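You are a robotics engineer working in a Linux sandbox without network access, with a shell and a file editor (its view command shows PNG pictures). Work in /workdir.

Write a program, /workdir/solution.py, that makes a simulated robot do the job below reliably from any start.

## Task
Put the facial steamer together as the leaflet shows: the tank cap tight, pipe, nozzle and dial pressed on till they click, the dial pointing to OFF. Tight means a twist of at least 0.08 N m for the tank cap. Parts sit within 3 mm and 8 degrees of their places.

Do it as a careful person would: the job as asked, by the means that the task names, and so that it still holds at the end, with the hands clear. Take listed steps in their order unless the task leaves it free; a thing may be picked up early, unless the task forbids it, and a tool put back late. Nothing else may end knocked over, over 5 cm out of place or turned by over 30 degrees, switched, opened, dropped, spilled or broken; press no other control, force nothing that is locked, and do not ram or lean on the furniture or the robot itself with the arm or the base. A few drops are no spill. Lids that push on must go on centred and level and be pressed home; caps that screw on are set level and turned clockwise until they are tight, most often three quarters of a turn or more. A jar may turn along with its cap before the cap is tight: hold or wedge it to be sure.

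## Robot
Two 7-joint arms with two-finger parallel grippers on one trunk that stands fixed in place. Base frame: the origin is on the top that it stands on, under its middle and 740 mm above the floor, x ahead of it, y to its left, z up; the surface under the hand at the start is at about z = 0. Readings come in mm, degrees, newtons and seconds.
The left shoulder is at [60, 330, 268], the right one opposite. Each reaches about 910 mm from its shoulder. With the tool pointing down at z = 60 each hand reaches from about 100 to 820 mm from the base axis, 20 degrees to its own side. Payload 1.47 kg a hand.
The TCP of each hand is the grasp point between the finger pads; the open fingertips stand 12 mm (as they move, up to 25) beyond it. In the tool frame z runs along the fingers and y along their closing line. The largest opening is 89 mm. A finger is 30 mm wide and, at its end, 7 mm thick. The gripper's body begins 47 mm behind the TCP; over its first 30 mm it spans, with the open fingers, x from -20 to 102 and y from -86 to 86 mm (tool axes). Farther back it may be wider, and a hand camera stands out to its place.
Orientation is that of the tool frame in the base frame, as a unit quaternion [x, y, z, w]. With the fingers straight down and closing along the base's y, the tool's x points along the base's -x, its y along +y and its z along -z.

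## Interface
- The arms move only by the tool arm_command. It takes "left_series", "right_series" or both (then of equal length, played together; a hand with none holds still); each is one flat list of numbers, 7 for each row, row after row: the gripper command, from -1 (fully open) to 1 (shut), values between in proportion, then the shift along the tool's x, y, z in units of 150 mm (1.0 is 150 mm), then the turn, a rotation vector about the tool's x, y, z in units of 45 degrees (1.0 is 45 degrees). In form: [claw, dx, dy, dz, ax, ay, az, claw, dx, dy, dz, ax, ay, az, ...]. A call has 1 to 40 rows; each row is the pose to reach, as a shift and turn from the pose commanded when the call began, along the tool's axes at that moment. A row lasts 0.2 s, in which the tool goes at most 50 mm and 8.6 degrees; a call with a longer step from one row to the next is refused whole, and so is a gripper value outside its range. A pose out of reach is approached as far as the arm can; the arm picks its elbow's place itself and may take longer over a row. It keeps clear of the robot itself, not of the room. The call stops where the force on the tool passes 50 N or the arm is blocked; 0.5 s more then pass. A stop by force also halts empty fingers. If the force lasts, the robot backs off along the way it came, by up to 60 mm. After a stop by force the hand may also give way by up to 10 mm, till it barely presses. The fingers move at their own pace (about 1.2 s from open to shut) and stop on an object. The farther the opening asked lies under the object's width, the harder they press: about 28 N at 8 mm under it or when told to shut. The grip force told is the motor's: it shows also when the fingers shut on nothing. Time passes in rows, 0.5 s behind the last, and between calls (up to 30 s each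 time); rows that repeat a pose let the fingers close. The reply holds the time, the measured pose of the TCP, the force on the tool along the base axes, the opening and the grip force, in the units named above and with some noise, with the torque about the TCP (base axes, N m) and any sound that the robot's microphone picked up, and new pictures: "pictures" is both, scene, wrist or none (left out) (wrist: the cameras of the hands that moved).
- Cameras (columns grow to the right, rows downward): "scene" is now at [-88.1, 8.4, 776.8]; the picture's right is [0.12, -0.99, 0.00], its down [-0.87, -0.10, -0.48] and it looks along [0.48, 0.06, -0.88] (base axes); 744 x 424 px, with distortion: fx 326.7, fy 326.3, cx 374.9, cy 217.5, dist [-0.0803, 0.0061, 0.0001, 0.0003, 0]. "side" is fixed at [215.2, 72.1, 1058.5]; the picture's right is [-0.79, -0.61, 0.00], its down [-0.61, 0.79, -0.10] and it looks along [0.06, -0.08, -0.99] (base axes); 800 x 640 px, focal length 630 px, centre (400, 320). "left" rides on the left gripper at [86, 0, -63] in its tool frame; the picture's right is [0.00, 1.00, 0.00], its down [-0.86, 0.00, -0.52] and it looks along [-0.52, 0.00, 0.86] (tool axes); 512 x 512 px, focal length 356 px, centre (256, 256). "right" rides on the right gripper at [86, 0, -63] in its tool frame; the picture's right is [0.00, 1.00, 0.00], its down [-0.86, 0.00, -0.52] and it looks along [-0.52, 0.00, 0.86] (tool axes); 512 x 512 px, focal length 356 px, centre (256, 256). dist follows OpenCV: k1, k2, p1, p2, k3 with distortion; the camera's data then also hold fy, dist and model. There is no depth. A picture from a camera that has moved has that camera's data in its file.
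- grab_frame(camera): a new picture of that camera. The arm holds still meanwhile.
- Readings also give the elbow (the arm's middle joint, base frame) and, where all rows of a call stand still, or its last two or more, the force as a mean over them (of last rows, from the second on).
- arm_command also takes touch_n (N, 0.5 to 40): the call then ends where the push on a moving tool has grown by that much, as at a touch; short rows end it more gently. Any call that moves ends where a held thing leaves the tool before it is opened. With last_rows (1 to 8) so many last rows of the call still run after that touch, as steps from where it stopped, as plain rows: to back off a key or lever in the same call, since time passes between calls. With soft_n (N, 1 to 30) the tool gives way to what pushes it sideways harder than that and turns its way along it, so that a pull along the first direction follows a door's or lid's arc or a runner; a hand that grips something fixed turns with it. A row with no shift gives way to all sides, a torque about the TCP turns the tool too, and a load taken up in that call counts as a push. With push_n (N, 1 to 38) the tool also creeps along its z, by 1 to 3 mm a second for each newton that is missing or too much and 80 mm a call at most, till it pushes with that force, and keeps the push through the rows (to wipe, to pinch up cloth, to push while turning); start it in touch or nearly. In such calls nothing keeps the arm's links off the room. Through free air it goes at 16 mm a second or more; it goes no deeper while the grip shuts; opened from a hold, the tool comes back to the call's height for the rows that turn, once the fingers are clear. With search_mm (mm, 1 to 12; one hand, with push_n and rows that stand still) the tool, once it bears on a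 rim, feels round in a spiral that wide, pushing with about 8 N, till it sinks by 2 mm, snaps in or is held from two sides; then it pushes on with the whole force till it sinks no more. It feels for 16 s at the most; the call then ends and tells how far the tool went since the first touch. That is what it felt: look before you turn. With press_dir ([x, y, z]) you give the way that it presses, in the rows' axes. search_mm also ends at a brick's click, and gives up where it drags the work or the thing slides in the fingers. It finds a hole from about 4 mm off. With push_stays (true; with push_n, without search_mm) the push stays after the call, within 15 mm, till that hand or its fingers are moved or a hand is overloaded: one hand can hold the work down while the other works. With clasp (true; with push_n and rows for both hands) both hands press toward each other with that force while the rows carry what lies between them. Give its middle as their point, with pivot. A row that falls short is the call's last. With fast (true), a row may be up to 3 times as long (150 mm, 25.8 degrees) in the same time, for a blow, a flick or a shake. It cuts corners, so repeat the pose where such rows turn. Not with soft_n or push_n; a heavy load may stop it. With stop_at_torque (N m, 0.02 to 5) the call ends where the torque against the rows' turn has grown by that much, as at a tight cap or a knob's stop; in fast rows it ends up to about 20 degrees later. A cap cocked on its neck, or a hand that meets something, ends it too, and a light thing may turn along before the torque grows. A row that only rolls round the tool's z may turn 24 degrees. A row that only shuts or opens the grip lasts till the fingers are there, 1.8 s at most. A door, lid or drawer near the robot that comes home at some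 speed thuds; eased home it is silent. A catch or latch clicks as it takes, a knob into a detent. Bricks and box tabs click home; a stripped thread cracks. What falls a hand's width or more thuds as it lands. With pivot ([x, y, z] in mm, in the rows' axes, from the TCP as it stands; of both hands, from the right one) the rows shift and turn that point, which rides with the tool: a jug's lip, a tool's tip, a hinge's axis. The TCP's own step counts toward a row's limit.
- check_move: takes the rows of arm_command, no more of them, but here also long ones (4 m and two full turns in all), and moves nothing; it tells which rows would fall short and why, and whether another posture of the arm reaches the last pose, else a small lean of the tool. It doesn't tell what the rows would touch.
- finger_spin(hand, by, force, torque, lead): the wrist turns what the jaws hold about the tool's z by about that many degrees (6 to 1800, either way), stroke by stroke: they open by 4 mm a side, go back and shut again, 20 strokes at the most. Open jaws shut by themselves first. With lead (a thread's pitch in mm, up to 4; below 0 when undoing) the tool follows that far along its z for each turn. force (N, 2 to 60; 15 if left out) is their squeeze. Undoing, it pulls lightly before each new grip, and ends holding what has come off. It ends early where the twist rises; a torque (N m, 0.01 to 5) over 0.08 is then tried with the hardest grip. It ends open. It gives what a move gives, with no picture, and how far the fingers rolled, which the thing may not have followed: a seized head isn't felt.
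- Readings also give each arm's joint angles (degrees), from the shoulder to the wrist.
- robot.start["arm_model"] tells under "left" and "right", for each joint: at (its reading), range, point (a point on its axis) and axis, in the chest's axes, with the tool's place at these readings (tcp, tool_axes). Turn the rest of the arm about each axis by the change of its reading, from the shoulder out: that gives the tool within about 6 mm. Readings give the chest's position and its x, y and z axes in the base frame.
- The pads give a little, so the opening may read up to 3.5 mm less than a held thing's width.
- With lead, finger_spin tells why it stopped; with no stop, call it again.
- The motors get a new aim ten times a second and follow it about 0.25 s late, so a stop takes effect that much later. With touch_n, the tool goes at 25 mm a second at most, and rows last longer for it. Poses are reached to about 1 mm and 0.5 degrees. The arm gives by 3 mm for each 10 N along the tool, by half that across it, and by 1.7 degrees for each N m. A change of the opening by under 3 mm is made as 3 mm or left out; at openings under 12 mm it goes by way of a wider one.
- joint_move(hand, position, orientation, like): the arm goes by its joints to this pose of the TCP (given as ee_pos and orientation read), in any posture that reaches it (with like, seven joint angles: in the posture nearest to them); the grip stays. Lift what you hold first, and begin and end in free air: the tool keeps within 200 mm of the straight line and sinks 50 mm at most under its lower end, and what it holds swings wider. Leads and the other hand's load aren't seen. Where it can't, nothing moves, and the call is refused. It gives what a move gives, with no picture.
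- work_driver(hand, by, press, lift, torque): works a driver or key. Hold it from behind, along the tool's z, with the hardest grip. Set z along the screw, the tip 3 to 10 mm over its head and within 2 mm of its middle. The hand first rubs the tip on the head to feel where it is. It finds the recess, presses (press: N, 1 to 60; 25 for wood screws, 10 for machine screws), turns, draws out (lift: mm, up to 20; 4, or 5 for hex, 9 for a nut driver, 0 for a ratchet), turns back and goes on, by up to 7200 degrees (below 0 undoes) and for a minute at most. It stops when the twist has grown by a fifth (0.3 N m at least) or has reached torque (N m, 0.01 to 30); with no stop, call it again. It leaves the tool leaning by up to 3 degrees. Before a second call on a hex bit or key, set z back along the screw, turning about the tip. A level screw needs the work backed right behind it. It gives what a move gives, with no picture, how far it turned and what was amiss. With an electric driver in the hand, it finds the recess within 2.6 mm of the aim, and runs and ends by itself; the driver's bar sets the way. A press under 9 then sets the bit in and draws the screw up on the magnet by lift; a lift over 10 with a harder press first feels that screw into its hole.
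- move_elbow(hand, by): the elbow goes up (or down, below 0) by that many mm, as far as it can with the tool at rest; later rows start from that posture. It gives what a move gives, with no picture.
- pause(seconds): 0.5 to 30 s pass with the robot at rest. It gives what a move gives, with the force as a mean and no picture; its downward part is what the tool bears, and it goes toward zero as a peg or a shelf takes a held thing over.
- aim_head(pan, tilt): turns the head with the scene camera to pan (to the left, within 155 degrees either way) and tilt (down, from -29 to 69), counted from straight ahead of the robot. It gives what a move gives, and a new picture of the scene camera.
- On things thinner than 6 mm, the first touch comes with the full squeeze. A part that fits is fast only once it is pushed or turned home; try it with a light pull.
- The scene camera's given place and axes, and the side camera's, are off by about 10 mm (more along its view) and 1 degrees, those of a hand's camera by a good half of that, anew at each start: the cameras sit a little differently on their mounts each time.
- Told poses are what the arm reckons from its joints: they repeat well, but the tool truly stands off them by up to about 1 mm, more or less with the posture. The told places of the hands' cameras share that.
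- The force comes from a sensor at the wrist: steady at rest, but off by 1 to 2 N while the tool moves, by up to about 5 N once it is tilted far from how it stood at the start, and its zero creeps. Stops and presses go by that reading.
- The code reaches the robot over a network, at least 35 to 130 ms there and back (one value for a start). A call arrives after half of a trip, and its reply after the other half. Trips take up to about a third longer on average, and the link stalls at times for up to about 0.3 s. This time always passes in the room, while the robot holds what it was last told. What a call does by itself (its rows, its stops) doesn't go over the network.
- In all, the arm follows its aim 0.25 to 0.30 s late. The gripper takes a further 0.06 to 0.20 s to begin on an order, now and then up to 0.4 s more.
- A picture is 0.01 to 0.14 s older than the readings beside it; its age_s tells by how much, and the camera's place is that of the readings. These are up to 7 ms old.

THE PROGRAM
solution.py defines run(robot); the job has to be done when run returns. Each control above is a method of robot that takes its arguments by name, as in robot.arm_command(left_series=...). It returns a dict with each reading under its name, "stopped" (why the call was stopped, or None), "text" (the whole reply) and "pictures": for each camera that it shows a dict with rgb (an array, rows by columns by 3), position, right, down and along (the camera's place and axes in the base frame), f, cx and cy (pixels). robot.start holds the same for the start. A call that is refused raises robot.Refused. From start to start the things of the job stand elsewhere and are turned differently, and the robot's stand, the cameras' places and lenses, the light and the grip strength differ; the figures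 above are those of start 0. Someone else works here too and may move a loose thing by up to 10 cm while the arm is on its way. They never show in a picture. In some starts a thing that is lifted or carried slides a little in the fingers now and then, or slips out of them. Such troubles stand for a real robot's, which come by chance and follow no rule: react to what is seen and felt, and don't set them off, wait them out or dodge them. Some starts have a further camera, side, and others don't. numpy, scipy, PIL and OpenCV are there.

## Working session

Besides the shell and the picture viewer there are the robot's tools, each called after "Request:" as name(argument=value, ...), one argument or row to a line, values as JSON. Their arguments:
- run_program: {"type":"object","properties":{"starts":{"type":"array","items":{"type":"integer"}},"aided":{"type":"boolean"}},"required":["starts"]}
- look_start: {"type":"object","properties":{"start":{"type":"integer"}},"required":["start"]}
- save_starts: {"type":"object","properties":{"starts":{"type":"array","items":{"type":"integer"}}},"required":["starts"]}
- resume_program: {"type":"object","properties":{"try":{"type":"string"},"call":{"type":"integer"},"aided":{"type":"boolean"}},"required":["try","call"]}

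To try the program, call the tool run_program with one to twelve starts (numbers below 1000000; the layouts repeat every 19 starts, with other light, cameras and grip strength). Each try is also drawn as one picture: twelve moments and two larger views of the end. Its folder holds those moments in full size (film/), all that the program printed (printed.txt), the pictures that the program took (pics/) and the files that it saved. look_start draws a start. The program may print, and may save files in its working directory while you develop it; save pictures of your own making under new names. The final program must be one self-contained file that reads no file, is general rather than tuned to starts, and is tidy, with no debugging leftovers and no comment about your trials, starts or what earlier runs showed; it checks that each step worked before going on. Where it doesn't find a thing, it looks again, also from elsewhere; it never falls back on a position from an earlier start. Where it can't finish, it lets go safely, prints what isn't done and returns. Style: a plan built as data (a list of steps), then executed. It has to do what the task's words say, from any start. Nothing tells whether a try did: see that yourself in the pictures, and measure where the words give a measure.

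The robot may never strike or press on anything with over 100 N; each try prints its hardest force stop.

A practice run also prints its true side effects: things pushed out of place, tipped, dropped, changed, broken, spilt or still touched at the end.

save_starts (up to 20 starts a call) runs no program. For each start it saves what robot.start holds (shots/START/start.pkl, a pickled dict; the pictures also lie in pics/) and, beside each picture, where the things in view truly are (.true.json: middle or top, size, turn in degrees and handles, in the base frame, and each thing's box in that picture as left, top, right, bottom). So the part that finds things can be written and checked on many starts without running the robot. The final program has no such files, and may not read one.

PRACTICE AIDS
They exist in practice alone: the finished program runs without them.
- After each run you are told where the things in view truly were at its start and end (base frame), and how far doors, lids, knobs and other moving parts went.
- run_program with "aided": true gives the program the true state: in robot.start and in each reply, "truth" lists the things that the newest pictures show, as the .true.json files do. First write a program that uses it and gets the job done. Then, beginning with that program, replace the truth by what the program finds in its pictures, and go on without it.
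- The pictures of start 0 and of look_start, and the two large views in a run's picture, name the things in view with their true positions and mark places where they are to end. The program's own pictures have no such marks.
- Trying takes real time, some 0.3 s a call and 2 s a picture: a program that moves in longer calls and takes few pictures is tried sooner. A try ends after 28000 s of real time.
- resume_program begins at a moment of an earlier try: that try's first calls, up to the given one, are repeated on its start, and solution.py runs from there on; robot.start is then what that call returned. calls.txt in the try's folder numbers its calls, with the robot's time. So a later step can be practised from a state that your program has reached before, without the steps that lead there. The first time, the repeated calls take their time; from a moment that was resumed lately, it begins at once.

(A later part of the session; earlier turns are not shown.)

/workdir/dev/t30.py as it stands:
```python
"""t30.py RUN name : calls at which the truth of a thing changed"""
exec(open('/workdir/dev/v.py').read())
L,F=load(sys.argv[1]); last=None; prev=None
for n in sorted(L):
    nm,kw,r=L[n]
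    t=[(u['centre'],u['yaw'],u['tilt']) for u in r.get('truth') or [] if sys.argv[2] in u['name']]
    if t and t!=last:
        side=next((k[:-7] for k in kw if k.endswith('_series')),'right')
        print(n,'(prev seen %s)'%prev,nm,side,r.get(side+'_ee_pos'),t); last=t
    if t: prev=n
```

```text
                                                                                                                                                                                                                                                                                                                                                                                                                                                                                                                                                                                                                                                                                                                                                                                                                                                                                                                                                                                                                                                                                                                                                                                                                                                                                                                                                                                                                                                                                                                                                                                                                                                                                                                                                                                                                                                                                                                                                                                                                                                                                                                                                                                 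                                                                                                                                                                                                                                                                                                                                                                                                         
TROUBLES

start 78: the program ran to its end; ended at 724 s after 403 calls; force stops 0; side effects: none; picture: runs/045_start78/film.png
truly, at the start (base frame, mm): steamer body middle [299.0, 24.0, 32.0], turned -91.0 degrees; charcoal filter middle [345.0, 257.0, 19.0], turned -90.0 degrees; water tank middle [335.0, 322.0, 53.0], turned -90.0 degrees; aroma basket middle [273.0, -227.0, 18.0], turned -76.0 degrees; aroma wick middle [342.0, -215.0, 23.0], turned -76.0 degrees; tank cap middle [275.0, 192.0, 13.0], turned -90.0 degrees; steam pipe middle [375.0, -367.0, 54.0], turned -76.0 degrees; swivel nozzle middle [347.0, -289.0, 41.0], turned -56.0 degrees; dial knob middle [345.0, 197.0, 13.0], turned -150.0 degrees; steamer leaflet middle [608.0, -7.0, 133.0], turned -98.0 degrees; right steamer tray middle [323.0, -302.0, 7.0], turned -76.0 degrees; left steamer tray middle [305.0, 277.0, 7.0], turned -90.0 degrees; honey stock carton middle [690.0, 375.0, 55.0], turned -91.0 degrees; olive stock carton middle [690.0, -430.0, 55.0], turned -92.0 degrees
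truly, at the end (base frame, mm): steamer body middle [299.0, 24.0, 32.0], turned -91.0 degrees; charcoal filter middle [322.0, 66.0, 60.0], turned -92.0 degrees; water tank middle [322.0, 65.0, 94.0], turned -37.0 degrees; aroma basket middle [320.0, -21.0, 141.0], turned -62.0 degrees; aroma wick middle [320.0, -20.0, 149.0], turned -78.0 degrees; tank cap middle [322.0, 65.0, 139.0], turned -7.0 degrees; steam pipe middle [320.0, -20.0, 95.0], turned -32.0 degrees; swivel nozzle middle [311.0, -20.0, 168.0], turned -91.0 degrees; dial knob middle [262.0, 25.0, 54.0], turned -92.0 degrees; right steamer tray middle [323.0, -302.0, 7.0], turned -76.0 degrees; left steamer tray middle [305.0, 277.0, 7.0], turned -90.0 degrees; olive stock carton middle [690.0, -430.0, 55.0], turned -92.0 degrees; honey stock carton middle [690.0, 375.0, 55.0], turned -91.0 degrees; aloe stock carton middle [690.0, 615.0, 55.0], turned -88.0 degrees
                                                                                                                                                                                                                                                                                                                                                                                                                                                                                                                                                                                                                                                                                                                                                                                                                                                                                                                                                                                                                                                                                                                                                                                                                                                                                                                                                                                                                                                                                                            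                                                                                                                                                                                                                                                                                                                                                                                                                                                                                                                                                                                                                                                                                                                                                                                                                                                                                                                                                                                                                                                                              
TROUBLES

start 79: the program ran to its end; ended at 815 s after 476 calls; force stops 0; side effects: none; picture: runs/045_start79/film.png
truly, at the start (base frame, mm): steamer body middle [246.0, 41.0, 32.0], turned -90.0 degrees; charcoal filter middle [295.0, 307.0, 19.0], turned -90.0 degrees; water tank middle [285.0, 372.0, 53.0], turned -90.0 degrees; aroma basket middle [217.0, -193.0, 18.0], turned -92.0 degrees; aroma wick middle [286.0, -201.0, 23.0], turned -92.0 degrees; tank cap middle [225.0, 242.0, 13.0], turned -90.0 degrees; steam pipe middle [275.0, -356.0, 54.0], turned -92.0 degrees; swivel nozzle middle [270.0, -273.0, 41.0], turned -72.0 degrees; dial knob middle [295.0, 247.0, 13.0], turned -150.0 degrees; steamer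 leaflet middle [540.0, -33.0, 133.0], turned -85.0 degrees; left steamer tray middle [255.0, 327.0, 7.0], turned -90.0 degrees; honey stock carton middle [640.0, 425.0, 55.0], turned -91.0 degrees; right steamer tray middle [243.0, -279.0, 7.0], turned -92.0 degrees
truly, at the end (base frame, mm): steamer body middle [247.0, 80.0, 32.0], turned -88.0 degrees; charcoal filter middle [268.0, 122.0, 60.0], turned -88.0 degrees; water tank middle [268.0, 122.0, 94.0], turned -60.0 degrees; aroma basket middle [271.0, 36.0, 141.0], turned -74.0 degrees; aroma wick middle [272.0, 37.0, 149.0], turned -59.0 degrees; tank cap middle [268.0, 122.0, 139.0], turned -16.0 degrees; steam pipe middle [271.0, 36.0, 95.0], turned -31.0 degrees; swivel nozzle middle [262.0, 36.0, 168.0], turned -88.0 degrees; dial knob middle [210.0, 79.0, 54.0], turned -89.0 degrees; right steamer tray middle [243.0, -279.0, 7.0], turned -92.0 degrees; left steamer tray middle [255.0, 327.0, 7.0], turned -90.0 degrees; olive stock carton middle [640.0, -380.0, 55.0], turned -92.0 degrees; honey stock carton middle [640.0, 425.0, 55.0], turned -91.0 degrees; steamer leaflet middle [540.0, -33.0, 133.0], turned -85.0 degrees; aloe stock carton middle [640.0, 665.0, 55.0], turned -88.0 degrees
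                                                                                                                                                                                                                                                                                                                                                                                                                                                                                                                                                                                                                                                                                                                                                                                                                                                                                                                                                                                                                                                                                                                                                                                                                                                                                                                                                                                                                                                                                                                                                                                                                                                                                                                                                                                                                                                                                                                                                                                                                                                                                                                                                                                                                                                                                                                                                                                                                                                                                                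                                                                                          
TROUBLES

start 80: the program ran to its end; ended at 752 s after 419 calls; force stops 0; side effects: none; picture: runs/045_start80/film.png
truly, at the start (base frame, mm): steamer body middle [259.0, 73.0, 32.0], turned -109.0 degrees; charcoal filter middle [295.0, 307.0, 19.0], turned -90.0 degrees; water tank middle [285.0, 372.0, 53.0], turned -90.0 degrees; aroma basket middle [216.0, -169.0, 18.0], turned -88.0 degrees; aroma wick middle [286.0, -171.0, 23.0], turned -88.0 degrees; tank cap middle [225.0, 242.0, 13.0], turned -90.0 degrees; steam pipe middle [287.0, -326.0, 54.0], turned -88.0 degrees; swivel nozzle middle [276.0, -244.0, 41.0], turned -68.0 degrees; dial knob middle [295.0, 247.0, 13.0], turned -150.0 degrees; steamer leaflet middle [522.0, -5.0, 133.0], turned -105.0 degrees; honey stock carton middle [640.0, 425.0, 55.0], turned -91.0 degrees; left steamer tray middle [255.0, 327.0, 7.0], turned -90.0 degrees; right steamer tray middle [249.0, -253.0, 7.0], turned -88.0 degrees; aloe stock carton middle [640.0, 665.0, 55.0], turned -88.0 degrees
truly, at the end (base frame, mm): steamer body middle [260.0, 73.0, 32.0], turned -109.0 degrees; charcoal filter middle [294.0, 105.0, 60.0], turned -94.0 degrees; water tank middle [294.0, 105.0, 94.0], turned -104.0 degrees; aroma basket middle [267.0, 24.0, 141.0], turned -77.0 degrees; aroma wick middle [267.0, 25.0, 149.0], turned -76.0 degrees; tank cap middle [294.0, 105.0, 139.0], turned 136.0 degrees; steam pipe middle [266.0, 24.0, 95.0], turned -32.0 degrees; swivel nozzle middle [258.0, 27.0, 168.0], turned -108.0 degrees; dial knob middle [224.0, 85.0, 54.0], turned -109.0 degrees; right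 steamer tray middle [249.0, -253.0, 7.0], turned -88.0 degrees; left steamer tray middle [255.0, 327.0, 7.0], turned -90.0 degrees; olive stock carton middle [640.0, -380.0, 55.0], turned -92.0 degrees; honey stock carton middle [640.0, 425.0, 55.0], turned -91.0 degrees; steamer leaflet middle [522.0, -5.0, 133.0], turned -105.0 degrees; aloe stock carton middle [640.0, 665.0, 55.0], turned -88.0 degrees
                                                                                                                                                                                                                                                                                                                                                                                                                                                                                                                                                                                                                                                                                                                                                                                                                                                                                                                                                                                                                                                                                                                                                                                                                                                                                                                                                                                                                                                                                                                                                                                                                                                                                                                                                                                                                                                                                                                                                                                                                                                                      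                                                                                                                                                                                                                                                                                                                                                                                                                                                                                                                    
TROUBLES

start 81: the program ran to its end; ended at 755 s after 416 calls; force stops 0; side effects: none; picture: runs/045_start81/film.png
truly, at the start (base frame, mm): steamer body middle [246.0, 73.0, 32.0], turned -89.0 degrees; charcoal filter middle [295.0, 307.0, 19.0], turned -90.0 degrees; water tank middle [285.0, 372.0, 53.0], turned -90.0 degrees; aroma basket middle [220.0, -197.0, 18.0], turned -76.0 degrees; aroma wick middle [289.0, -185.0, 23.0], turned -76.0 degrees; tank cap middle [225.0, 242.0, 13.0], turned -90.0 degrees; steam pipe middle [322.0, -336.0, 54.0], turned -76.0 degrees; swivel nozzle middle [294.0, -259.0, 41.0], turned -56.0 degrees; dial knob middle [295.0, 247.0, 13.0], turned -150.0 degrees; steamer leaflet middle [532.0, -8.0, 133.0], turned -84.0 degrees; left steamer tray middle [255.0, 327.0, 7.0], turned -90.0 degrees; right steamer tray middle [270.0, -272.0, 7.0], turned -76.0 degrees; honey stock carton middle [640.0, 425.0, 55.0], turned -91.0 degrees; olive stock carton middle [640.0, -380.0, 55.0], turned -92.0 degrees
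truly, at the end (base frame, mm): steamer body middle [246.0, 73.0, 32.0], turned -89.0 degrees; charcoal filter middle [268.0, 115.0, 60.0], turned -88.0 degrees; water tank middle [267.0, 115.0, 94.0], turned -69.0 degrees; aroma basket middle [270.0, 29.0, 141.0], turned -60.0 degrees; aroma wick middle [270.0, 30.0, 149.0], turned -60.0 degrees; tank cap middle [267.0, 115.0, 139.0], turned -24.0 degrees; steam pipe middle [269.0, 29.0, 95.0], turned -14.0 degrees; swivel nozzle middle [261.0, 29.0, 168.0], turned -88.0 degrees; dial knob middle [209.0, 72.0, 54.0], turned -88.0 degrees; right steamer tray middle [270.0, -272.0, 7.0], turned -76.0 degrees; left steamer tray middle [255.0, 327.0, 7.0], turned -90.0 degrees; olive stock carton middle [640.0, -380.0, 55.0], turned -92.0 degrees; honey stock carton middle [640.0, 425.0, 55.0], turned -91.0 degrees; steamer leaflet middle [532.0, -8.0, 133.0], turned -84.0 degrees; aloe stock carton middle [640.0, 665.0, 55.0], turned -88.0 degrees
                                                                                                                                                                                                                                                                                                                                                                                                                                                                                                                                                                                                                                                                                                                                                                                                                                                                                                                                                                                                                                                                                                                                                                                                                                                                                                                                                                                                                                         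                                                                                                                                                                                                                                                                                                                                                                                                                                                                                                                                                                                                                                                                                                                                                                                                                                                                                                                                                                                                                                                                                                                                                 
TROUBLES
```

```bash
cd /workdir && ls && wc -l src/*.py && awk 'length>120' src/*.py | head && cat dev/build.py && cat dev/p.sh
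```

```text
dev
pics
runs
shots
solution.py
src
src_v1
src_v2
src_v3
src_v4
src_v5
src_v6
start0
  278 src/a_geom.py
  216 src/b_things.py
  326 src/c_vision.py
  240 src/d_hand.py
  182 src/e_bench.py
  280 src/f_find.py
  284 src/g_take.py
  248 src/h_mount.py
   82 src/i_plan.py
 2136 total
"""build.py final | [until=N] [resume=RUN:step.action[:call]] [hook=file]"""
import sys,glob,pickle,ast
src=''.join(open(f).read() for f in sorted(glob.glob('/workdir/src/*.py')))
o=dict(a.split('=') for a in sys.argv[1:] if '=' in a)
if 'final' not in sys.argv:
    res=None
    if 'resume' in o:
        run,ij,*c=o['resume'].split(':'); i,j=map(int,ij.split('.'))
        st=pickle.load(open(glob.glob(f'/workdir/runs/{run}*/states.pkl')[0],'rb'))
        k=[k for k in st if k[:2]==(i,j) and (not c or k[2]==int(c[0]))][0]; res=(k[2],i,j,st[k]); print('resume at call',k[2])
    src+='\n_RESUME=%r\n_UNTIL=%d\n_PAD=%d\n_HOOK=None\n'%(res,int(o.get('until',99)),int(o.get('pad',0)))+open('/workdir/dev/wrap.py').read()
    if 'hook' in o: src+=open(o['hook']).read()
ast.parse(src); open('/workdir/solution.py','w').write(src)
print(len(src.splitlines()),'lines')
#!/bin/bash
# p.sh RUN_startN
grep -v "scan_part\|^ *$" /workdir/runs/$1/printed.txt | cut -c1-${W:-190}
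```

```bash
cd /workdir && cat src/i_plan.py && cat src/b_things.py
```

```text
# ----------------------------------------------------------------------------
# The plan
# ----------------------------------------------------------------------------

@dataclass(frozen=True)
class Step:
    aim: str
    part: Thing
    actions: tuple      # each is called with the bench and the part, and raises Trouble if it did not work


PLAN = [
    Step("find the body", BODY, (find_body,)),
    Step("find the parts", TRAY, (find_parts,)),
    Step("make room before the dial", BODY, (make_room,)),
    Step("put the filter in its seat", FILTER, (set_on, press_home)),
    Step("put the tank over the filter", TANK, (set_on, press_home)),
    Step("screw the cap tight", CAP, (set_on, screw_down, tighten, press_home)),
    Step("click the pipe into its socket", PIPE, (set_on, press_home)),
    Step("put the basket in the pipe", BASKET, (set_on, press_home)),
    Step("put the wick in the basket", WICK, (set_on, press_home)),
    Step("click the nozzle onto the pipe", NOZZLE, (set_on, check_aim, press_home)),
    Step("click the dial on", DIAL, (set_on, check_aim, press_home)),
    Step("see that the dial points to OFF", DIAL, (check_aim,)),
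    Step("take the hands away", BODY, (park_both,)),
]
ATTEMPTS = 5


def back_off(bench, _):
    """After trouble: takes the hand up, waits for anything that fell to come to rest, and puts its load down."""
    hand = bench.hand
    if hand.load and (hand.load.part in bench.mounted or bench.in_seat(hand.load.part, hand.carried())):
        leave(bench, hand.load.part)
    hand.unfold()
    hand.rise(bench.above(hand.tool)[2, 3])
    hand.rest(3)
    if hand.load:
        put_down(bench)


def let_go_safely(bench, _):
    """Lowers a load for which no place was found until it touches what is under it, and leaves it there."""
    if bench.hand.load:
        bench.hand.feel(bench.hand.tool[2, 3], force=3)
        bench.hand.let_go()


def attempt(bench, step):
    """Runs a step's actions in turn; tells whether they all worked."""
    try:
        for action in step.actions:
            action(bench, step.part)
    except (Trouble, bench.robot.Refused) as trouble:
        print(f"Trying to {step.aim}: {trouble}.")
        return False
    return True


BACK_OFF = Step("back off", BODY, (back_off,))
GIVE_UP = Step("let go and stand clear", BODY, (let_go_safely, park_both))


def carry_out(bench, step):
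    for _ in range(ATTEMPTS):
        if attempt(bench, step):
            return True
        if not attempt(bench, BACK_OFF):
            attempt(bench, BACK_OFF)
    return False


def run(robot):
    bench = Bench(robot)
    for number, step in enumerate(PLAN):
        if not carry_out(bench, step):
            attempt(bench, GIVE_UP)
            print("Not done: " + "; ".join(left.aim for left in PLAN[number:]) + ".")
            return
    print("The steamer is put together.")


# ----------------------------------------------------------------------------
# The things of the job. Each has its origin under its middle, on its own axis.
# ----------------------------------------------------------------------------

@dataclass(frozen=True, eq=False)
class Thing:
    name: str
    model: list
    radius: float           # of the circle round its footprint
    height: float
    period: float = 0.0     # the turn after which it looks the same; 0 for a round thing
    grain: float = 1.5      # how finely a picture has to be scanned for it
    width: float = 0.0      # between the fingers
    flank: tuple = ()       # the heights between which it is that wide
    grip: float = 0.0       # the height of the fingertips on it when it is set on
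    yaws: tuple = tuple(range(0, 360, 15))  # of the hand on it
    hollow: float = 0.0     # the opening with which the fingertips press on its top
    falls: tuple = ((90, 0), (180, 0))      # tilt and roll of the ways it can rest after a fall, on its side first
    reversible: bool = False                # whether its ends are alike

    @cached_property
    def skin(self):
        return skin_of(self.model, 3.0)

    @property
    def tints(self):
        return {solid.tint for solid, _ in self.model}

    @property
    def middle(self):
        return UP * self.height / 2

    def top(self, where):
        return apply(where, self.skin)[:, 2].max()

    def upended(self, where):
        return where @ pose(2 * self.middle, (180, 0, 0))

    def resting(self, tilt=0.0, roll=0.0):
        """Its pose on a floor at height zero, with its middle over the origin."""
        rest = tipped(tilt) @ pose(-self.middle, (0, 0, roll))
        return raised(rest, -apply(rest, self.skin)[:, 2].min())


def ring(outer, inner, low, high, tint, at, bevel=2.0):
    return turned([(outer, low), (outer, high), (inner + bevel, high), (inner, high - bevel), (inner, low)],
                  tint, pose(at))


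def peg(radius, height, tint):
    return turned([(0, 0), (radius - 1, 0), (radius, 1), (radius, height - 1), (radius - 1, height), (0, height)], tint)


TRAY_FLOOR = 4.0
DECK = 45.0
WELL, SOCKET, SHAFT = (-42, 22, 0), (44, 22, 0), (0, -37, 0)

TRAY = Thing("tray", block((-119, -89, 2), (119, 89, 13), tint="grey", trust=0.2), 150, 14, period=180, grain=8)
TRAY_SOLIDS = block((-120, -90, 0), (120, 90, TRAY_FLOOR)) + [wall for side in (-1, 1) for wall in (
    block((-120, side * 85, 0), (120, side * 90, 14)) + block((side * 115, -90, 0), (side * 120, 90, 14)))]
BODY = Thing("body",
             block((-85, -62.5, 0), (85, 62.5, DECK), tint="white", trust=0.1)
             + ring(31.5, 26.4, DECK, 63, "pink", WELL)
             + ring(11.5, 8.3, DECK, 53, "dark", WELL, bevel=1.5)
             + ring(21, 15.3, DECK, 62, "pink", SOCKET)
             + turned([(3, DECK), (3, 56), (0, 56)], "white", pose(SHAFT), trust=0.3),
             106, 63, period=360, grain=3)
LEAFLET = Thing("leaflet", placed(block((-210, 0, 0), (210, 2, 297), tint="white", trust=0.1),
                                  pose((0, -92, 0), (-27, 0, 0))), 230, 265, period=360, grain=10)
FILTER = Thing("filter", peg(8, 30, "dark"),
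               8, 30, width=16, flank=(2, 28), grip=19.5, falls=((90, 0),), reversible=True)
TANK = Thing("tank",
             turned([(12, 0), (26, 0), (26, 76), (14, 85), (14, 96.8), (13, 98), (0, 98)], "blue"),
             26, 98, grain=2, width=52, flank=(5, 72), grip=50, falls=((90, 0),))
CAP = Thing("cap",
            turned([(0, 14), (14.5, 14), (14.5, 0), (18, 0), (18, 16), (17, 17), (0, 17)], "white"),
            18, 17, width=36, flank=(1, 16), grip=5.5)
PIPE = Thing("pipe",
             turned([(10, 0), (15, 0), (15, 99), (14, 100), (11.5, 100), (10, 98.5), (10, 0)], "white")
             + turned([(15, 82), (20, 82), (20, 86), (15, 86)], "pink"),
             20, 100, grain=2, width=30, flank=(5, 78), grip=87, hollow=14, falls=((86.5, 0), (180, 0)))
BASKET = Thing("basket",
               turned([(0, 0), (8.8, 0), (9.8, 1), (9.8, 18.2), (14.5, 18.2), (14.5, 28), (7.6, 28), (6, 26.4), (6, 3),
                       (0, 3)], "green"),
               14.5, 28, width=29, flank=(18, 28), grip=19.5, falls=((75, 0), (180, 0)))
WICK = Thing("wick", peg(5.8, 37, "yellow"),
             6, 37, width=12, flank=(2, 35), grip=26.5, falls=((90, 0),), reversible=True)
NOZZLE = Thing("nozzle",
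               turned([(15.3, 0), (20, 0), (20, 50.3), (18.5, 56.5), (14.1, 62), (7.5, 65.5), (0, 66.5)], "pink",
                      smooth=True)
               + turned([(10.9, 0), (14.6, 34.8), (0, 34.8)], "pink", pose((0, 0, 47.5), (68, 0, 0))),
               20, 66, period=360, grain=2, width=40, flank=(2, 50), grip=25, yaws=(90, 270),
               falls=((90, 10), (90, 170)))
DIAL = Thing("dial",
             turned([(0, 11), (3.3, 11), (3.3, 0), (12, 0), (12, 16), (11, 17), (0, 17)], "pink"),
             12, 17, width=24, flank=(1, 16), grip=3, yaws=tuple(np.arange(0, 360, 7.5)))
PARTS = [TANK, NOZZLE, PIPE, BASKET, DIAL, WICK, FILTER, CAP]  # the most telling looks first


LEANS = (0, -8, 8, -15, 15, -22, 22, -30, 30, -38, 38, -46, 46, -54, 54)
STROKE = 125.0  # the wrist's angle at either end of a stroke on the cap


@dataclass(frozen=True)
class Seat:
    """Where a part belongs on the body."""
    spot: tuple
    foot: float             # the height of its underside when it is home
    mouth: float            # the height at which it begins to enter
    onto: tuple = ()        # the parts that it goes on, in or over
    push: float = 8.0       # the push with which it is set on
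    clicks: bool = False
    aimed: bool = False     # whether it has to point the way that the body does
    leans: tuple = LEANS    # those that the hand may have when it sets the part on
    wrist: float = 0.0      # the angle that the wrist had best have then

    def pose(self, foot=None):
        return upright(*self.spot[:2], self.foot if foot is None else foot)


SEATS = {
    FILTER: Seat(WELL, 45, 53, push=14),
    TANK: Seat(WELL, 45, 63, (FILTER,)),
    CAP: Seat(WELL, 130, 143, (TANK,), leans=(0,), wrist=STROKE),
    PIPE: Seat(SOCKET, 45, 62, clicks=True),
    BASKET: Seat(SOCKET, 127, 145, (PIPE,)),
    WICK: Seat(SOCKET, 130, 155, (PIPE, BASKET)),
    NOZZLE: Seat(SOCKET, 131, 145, (PIPE, BASKET, WICK), push=14, clicks=True, aimed=True),
    DIAL: Seat(SHAFT, 45, 54, clicks=True, aimed=True),
}


# ----------------------------------------------------------------------------
# The gripper, in the tool frame, and its poses on a part, in the part's frame.
# A hand that leans by more than zero has its camera on the upper side.
# ----------------------------------------------------------------------------

FULL_OPENING = 88.8
FINGER_ROOM = 13.0          # how much wider than a part the fingers open to take it
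TIGHT_ROOM = 4.0            # or to take it out of a corner
RELEASE = 9.0               # or to let it go
SQUEEZE = 10.0              # how much narrower than a part they are told to shut
PAD_HALF_WIDTH, PAD_LENGTH = 15.0, 30.0
HAND_BODY = (block((-27, -52, -44), (27, 52, -80))
             + block((-38, -54, -80), (38, 54, -200))
             + block((-56, -18, -82), (-38, 18, -118))
             + block((-50, -50, -200), (50, 50, -295))
             + block((70, -24, -56), (108, 24, -100))
             + block((38, -15, -95), (100, 15, -130)))


def fingertip(opening):
    """How far the fingertips stand beyond the TCP."""
    return float(np.interp(opening, (0, 12, 24, 36, 52, 70, 89), (24.4, 25.3, 25.2, 24.6, 22.7, 18.5, 12.3)))


def lowest_fingertip(tool, opening):
    """The height of the fingertips' lower end with the tool at this pose."""
    return apply(tool, [(side * PAD_HALF_WIDTH, 0, fingertip(opening)) for side in (-1, 1)])[:, 2].min()


def fingers(opening):
    tip, inner, half = fingertip(opening), opening / 2, PAD_HALF_WIDTH
    return [box for side in (-1, 1) for box in (
        block((-half, side * inner, tip), (half, side * (inner + 7), tip - 12))
        + block((-half, side * inner, tip - 12), (half, side * (inner + 13), tip - 55))
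        + block((-11, side * (inner + 5), tip - 30), (11, side * (inner + 30), tip - 55))
        + block((-11, side * inner, tip - 55), (11, side * (0.7 * inner + 54), tip - 100)))]


@cache
def hand_skin(opening):
    return np.vstack([skin_of(fingers(opening), 4.0), skin_of(HAND_BODY, 9.0)])


def touching(height, yaw, lean, opening, aside):
    """The lower end of the fingertips at this height, and this far to the side of the part's axis."""
    side = 1 if lean >= 0 else -1
    return (spun(yaw) @ pose((side * aside, 0, height)) @ tipped(180 + lean)
            @ pose((side * PAD_HALF_WIDTH, 0, -fingertip(opening))))


def straddling(height, yaw, lean, opening):
    """The pads on either side of the axis. The more the hand leans, the nearer the axis is to their corner."""
    aside = min(PAD_HALF_WIDTH, 3 / max(abs(math.tan(math.radians(lean))), 0.01))
    return touching(height, yaw, lean, opening, aside)


def gripping(part, yaw, lean):
    """The grip with which a part is set on."""
    return straddling(part.grip, yaw, lean, part.width)


def pressing(part, yaw, lean):
    """The fingertips on the middle of a part's top."""
    return touching(part.height, yaw, lean, part.hollow, 1.5 if lean else PAD_HALF_WIDTH)


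def fits(part, grip):
    """Whether no more of a part than its flank is in the hand's way."""
    skin = apply(inverse(grip), part.skin)
    return not any(box.contains(skin).any() for box, _ in fingers(part.width + 2) + HAND_BODY)


def purchase(part, grip):
    """The length of a part's flank that lies between the pads."""
    tip = fingertip(part.width)
    pads = Box((-PAD_HALF_WIDTH, -1, tip), (PAD_HALF_WIDTH, 1, tip - PAD_LENGTH))
    return int(pads.contains(apply(inverse(grip), UP * np.arange(*part.flank)[:, None])).sum())


def off_floor(grip, opening, rest, clearance):
    """The grip, drawn back so far that the fingertips clear the floor on which the part has this rest."""
    return inverse(rest) @ raised(rest @ grip, max(clearance - lowest_fingertip(rest @ grip, opening), 0))
```

```bash
cd /workdir && ls runs | tail -15; W=170 dev/p.sh 045_start94 | head -60; echo; python dev/t30.py 045_start94 body 2>&1 | head -30
```

```text
044_start73
044_start74
044_start75
045_start76
045_start77
045_start78
045_start79
045_start80
045_start81
045_start85
045_start86
045_start87
045_start88
045_start89
045_start94
== step 0.0 find_body body (call 0, cpu 1)
      truth [205.0, -201.0, 32.0] -81.0 0 [0.0, 63.0]
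1 aim_head {'pan': 0, 'tilt': 63}
      fit body find_body>body_guesses 0.85/1.00 e77 at[ 208.1 -197.9  -19.8] moved[  8.1  -2.9 -19.8] err[  3.1   3.1 -19.8] -1.2
      fit body find_body>body_guesses 0.59/1.00 e25 at[ 176.1 -158.1  -17.3] moved[  6.1  -8.1 -17.3] err[-28.9  42.9 -17.3] -64.9
      fit body find_body>body_guesses 0.62/1.00 e29 at[ 226.9 -200.   -16.7] moved[  6.9  -5.  -16.7] err[ 21.9   1.  -16.7] 23.5
2 t10 l find_body>park_both>park>move [389.  -44.1 295. ] yaw0 j7 -131 F[ 0.   0.1 -0.1] T[-0.02, 0.0, -0.01] w88.9  
3 t14 l find_body>park_both>park>move [402.1 306.8 294.9] yaw-201 j7 -15 F[ 0.2  0.1 -0.1] T[-0.01, 0.03, -0.01] w39.9  
4 t16 l find_body>park_both>park>move [378.8 346.1 294.8] yaw-177 j7 3 F[0.2 0.1 0. ] T[0.0, 0.03, -0.01] w39.9  
5 t17 r find_body>park_both>park>move [  68.2 -730.   294.7] yaw-0 j7 92 F[ 0.  -0.1  0.2] T[0.01, 0.0, 0.0] w88.9  
6 t21 r find_body>park_both>park>move [ 235.6 -598.4  295.1] yaw-237 j7 0 F[ 0.3 -0.2 -0.1] T[0.04, 0.04, 0.0] w40.2  
7 aim_head {'pan': -22.067289680173857, 'tilt': 55}
      fit leaflet find_body>find_leaflet 0.87/1.00 e10 at[ 495.1 -243.6    0. ] moved[-1.  -5.7  0. ] err[-1.9 -1.6  0. ] -0.9
      fit leaflet find_body>find_leaflet 0.68/1.00 e5 at[ 494.9 -162.4    0. ] moved[-1.2  3.5  0. ] err[-2.1 79.6  0. ] -0.8
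      fit leaflet find_body>find_leaflet 0.67/1.00 e6 at[ 495.5 -350.1    0. ] moved[-0.6 -0.2  0. ] err[  -1.5 -108.1    0. ] -0.8
8 pause {'seconds': 0.5}
   check ok text: every row is in reach
10 t28 r find_body>calibrate>shot_of_body>move [ 272.2 -139.7  295.7] yaw-138 j7 -26 F[ 0.   0.  -0.1] T[-0.02, -0.02, -0.01] w88.9  
11 t30 r find_body>calibrate>shot_of_body>move>raise_elbow [ 272.7 -139.8  295.9] yaw-139 j7 -11 F[ 0.3 -0.3 -0.1] T[0.05, 0.05, 0.01] w88.9  
12 LOOK r find_body>calibrate>shot_of_body>look [ 272.6 -139.8  296. ]
      fit body calibrate>shot_of_body>scan_body 0.84/1.00 e136 at[ 201.9 -203.7   -2. ] moved[ 2.8  3.1 10. ] err[-3.1 -2.7 -2. ] -0.1
      fit body calibrate>shot_of_body>scan_body 0.84/1.00 e135 at[ 202.  -203.6   -1.9] moved[ -6.1  -5.8 -13.9] err[-3.  -2.6 -1.9] -0.2
      fit body calibrate>shot_of_body>scan_body 0.55/1.00 e42 at[ 217.9 -205.6   -2.2] moved[-2.2 -1.7 -2.2] err[12.9 -4.6 -2.2] 19.8
14 t42 r find_body>calibrate>shot_of_body>move [ 195.8 -242.9  175.6] yaw-218 j7 46 F[0.3 0.  0.2] T[0.02, 0.04, 0.01] w88.9  
15 t43 r find_body>calibrate>shot_of_body>move>raise_elbow [ 195.9 -242.8  175.8] yaw-218 j7 50 F[-0.1 -0.3  0.3] T[0.05, -0.01, -0.01] w88.9  
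16 LOOK r find_body>calibrate>shot_of_body>look [ 195.9 -242.8  175.8]
      fit body calibrate>shot_of_body>scan_body 0.88/1.00 e235 at[ 202.2 -197.8   -1.5] moved[-2.7 -0.1 -1.5] err[-2.8  3.2 -1.5] -0.3
      fit body calibrate>shot_of_body>scan_body 0.88/1.00 e235 at[ 202.  -197.7   -1.7] moved[ 6.1 -8.9 10.3] err[-3.   3.3 -1.7] -0.4
      fit body calibrate>shot_of_body>scan_body 0.67/1.00 e139 at[ 204.5 -199.3   -0.7] moved[ -3.4  10.5 -12.7] err[-0.5  1.7 -0.7] 2.3
18 t50 r find_body>calibrate>shot_of_body>move [ 163.4 -201.   175.5] yaw-65 j7 -58 F[0.2 0.1 0.2] T[-0.01, 0.03, 0.0] w88.9  
19 t51 r find_body>calibrate>shot_of_body>move [ 162.  -199.5  175.3] yaw-57 j7 -64 F[ 0.4 -0.1 -0.2] T[0.01, 0.06, 0.0] w88.9  
20 LOOK r find_body>calibrate>shot_of_body>look [ 161.9 -199.5  175.3]
      fit body calibrate>shot_of_body>scan_body 0.85/1.00 e203 at[ 206.8 -204.5   -1.3] moved[ 1.8 -0.8 -1.3] err[ 1.8 -3.5 -1.3] -0.4
      fit body calibrate>shot_of_body>scan_body 0.67/1.00 e120 at[ 208.8 -205.2   -1. ] moved[-8.3  1.5 11. ] err[ 3.8 -4.2 -1. ] 2.3
      fit body calibrate>shot_of_body>scan_body 0.64/1.00 e106 at[ 202.9 -203.4   -0.7] moved[  9.8  -2.7 -12.7] err[-2.1 -2.4 -0.7] -5.1
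22 t56 r find_body>calibrate>shot_of_body>move [ 232.7 -242.   129.8] yaw-140 j7 -13 F[ 0.  -0.1  0.1] T[0.02, 0.01, 0.01] w88.9  
23 LOOK r find_body>calibrate>shot_of_body>look [ 232.7 -241.9  129.9]
      fit body calibrate>shot_of_body>scan_body 0.84/0.86 e254 at[ 201.6 -203.    -0.9] moved[ 0.8 -1.5 -0.9] err[-3.4 -2.  -0.9] -0.3
      fit body calibrate>shot_of_body>scan_body 0.32/0.85 e-31 at[ 209.2 -206.6    9.1] moved[-3.7 -2.1 -2.9] err[ 4.2 -5.6  9.1] 3.2
      fit body calibrate>shot_of_body>scan_body 0.35/0.87 e7 at[ 191.6 -198.7   -6.5] moved[ 2.8 -0.3  5.5] err[-13.4   2.3  -6.5] -6.7
25 t60 r find_body>calibrate>shot_of_body>move [ 167.7 -172.3  130.5] yaw-138 j7 5 F[ 0.2 -0.3  0. ] T[0.05, 0.02, 0.0] w88.9  
26 LOOK r find_body>calibrate>shot_of_body>look [ 167.8 -172.4  130.3]
      fit body calibrate>shot_of_body>scan_body 0.74/0.91 e218 at[ 201.4 -203.    -0.5] moved[-0.2 -0.1 -0.5] err[-3.6 -2.  -0.5] -0.4
      fit body calibrate>shot_of_body>scan_body 0.23/0.92 e-83 at[ 201.3 -212.2   -8.2] moved[-0.3  2.7  3.8] err[ -3.7 -11.2  -8.2] 0.0
      fit body calibrate>shot_of_body>scan_body 0.19/0.97 e-116 at[ 190.4 -202.4   -8.4] moved[0.8 3.6 3.6] err[-14.6  -1.4  -8.4] -7.7
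   MOUNT [ 1.4 -3.5 -2.8] [-0.19, -0.15, -0.1] support 0.74 body err [-0.1 -0.1]
== step 1.0 find_parts tray (call 26, cpu 21)
28 t64 r find_parts>overlook>fly>rise>move [ 167.6 -172.2  158.9] yaw-138 j7 5 F[ 0.3  0.2 -0.2] T[-0.02, 0.04, 0.0] w70.0  
29 t68 r find_parts>overlook>fly>move [ 278.1 -574.   294.1] yaw-228 j7 15 F[0.1 0.2 0.1] T[-0.01, 0.01, 0.0] w70.0  
30 t69 r find_parts>overlook>fly>move>raise_elbow [ 279.1 -573.8  294.4] yaw-228 j7 11 F[ 0.   0.2 -0.1] T[-0.02, 0.0, 0.01] w70.0  
31 LOOK r find_parts>overlook>look [ 278.9 -573.7  294.8]
      fit tray find_parts>scan_tray 0.91/1.00 e24 at[ 231.5 -512.8    0. ] moved[2.6 2.3 0. ] 
      fit tray find_parts>scan_tray 0.40/1.00 e-2 at[ 217. -471.    0.] moved[-3.9 -4.   0. ] 
      fit tray find_parts>scan_tray 0.31/0.98 e-4 at[ 201.1 -425.5    0. ] moved[-3.7  1.6  0. ] 
33 t72 r find_parts>overlook>fly>move [ 279.3 -563.5  220. ] yaw-227 j7 11 F[0.1 0.  0.1] T[-0.01, 0.01, 0.01] w70.0  
34 LOOK r find_parts>overlook>look [ 279.3 -563.4  219.9]
36 t89 r find_parts>overlook>fly>move [278.3   5.6 296.2] yaw-229 j7 94 F[ 0.2 -0.2 -0.3] T[0.04, 0.03, 0.01] w70.0  
37 t91 r find_parts>overlook>fly>move>raise_elbow [278.6   5.1 295.8] yaw-229 j7 98 F[ 0.3 -0.1 -0.1] T[0.02, 0.04, 0.01] w70.0  
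38 LOOK r find_parts>overlook>look [278.6   5.2 296. ]
      fit tray find_parts>scan_tray 0.91/1.00 e29 at[203.6  76.4   0. ] moved[-1.3 -4.5  0. ] 

0 (prev seen None) start right [68.4, -730.6, 339.9] [([205.0, -201.0, 32.0], -81.0, 0)]
87 (prev seen 86) arm_command right [220.4, -155.9, 79.6] [([173.0, -151.0, 31.0], -82.0, 0)]
88 (prev seen 87) arm_command right [219.3, -156.6, 158.1] [([173.0, -151.0, 32.0], -82.0, 0)]
```

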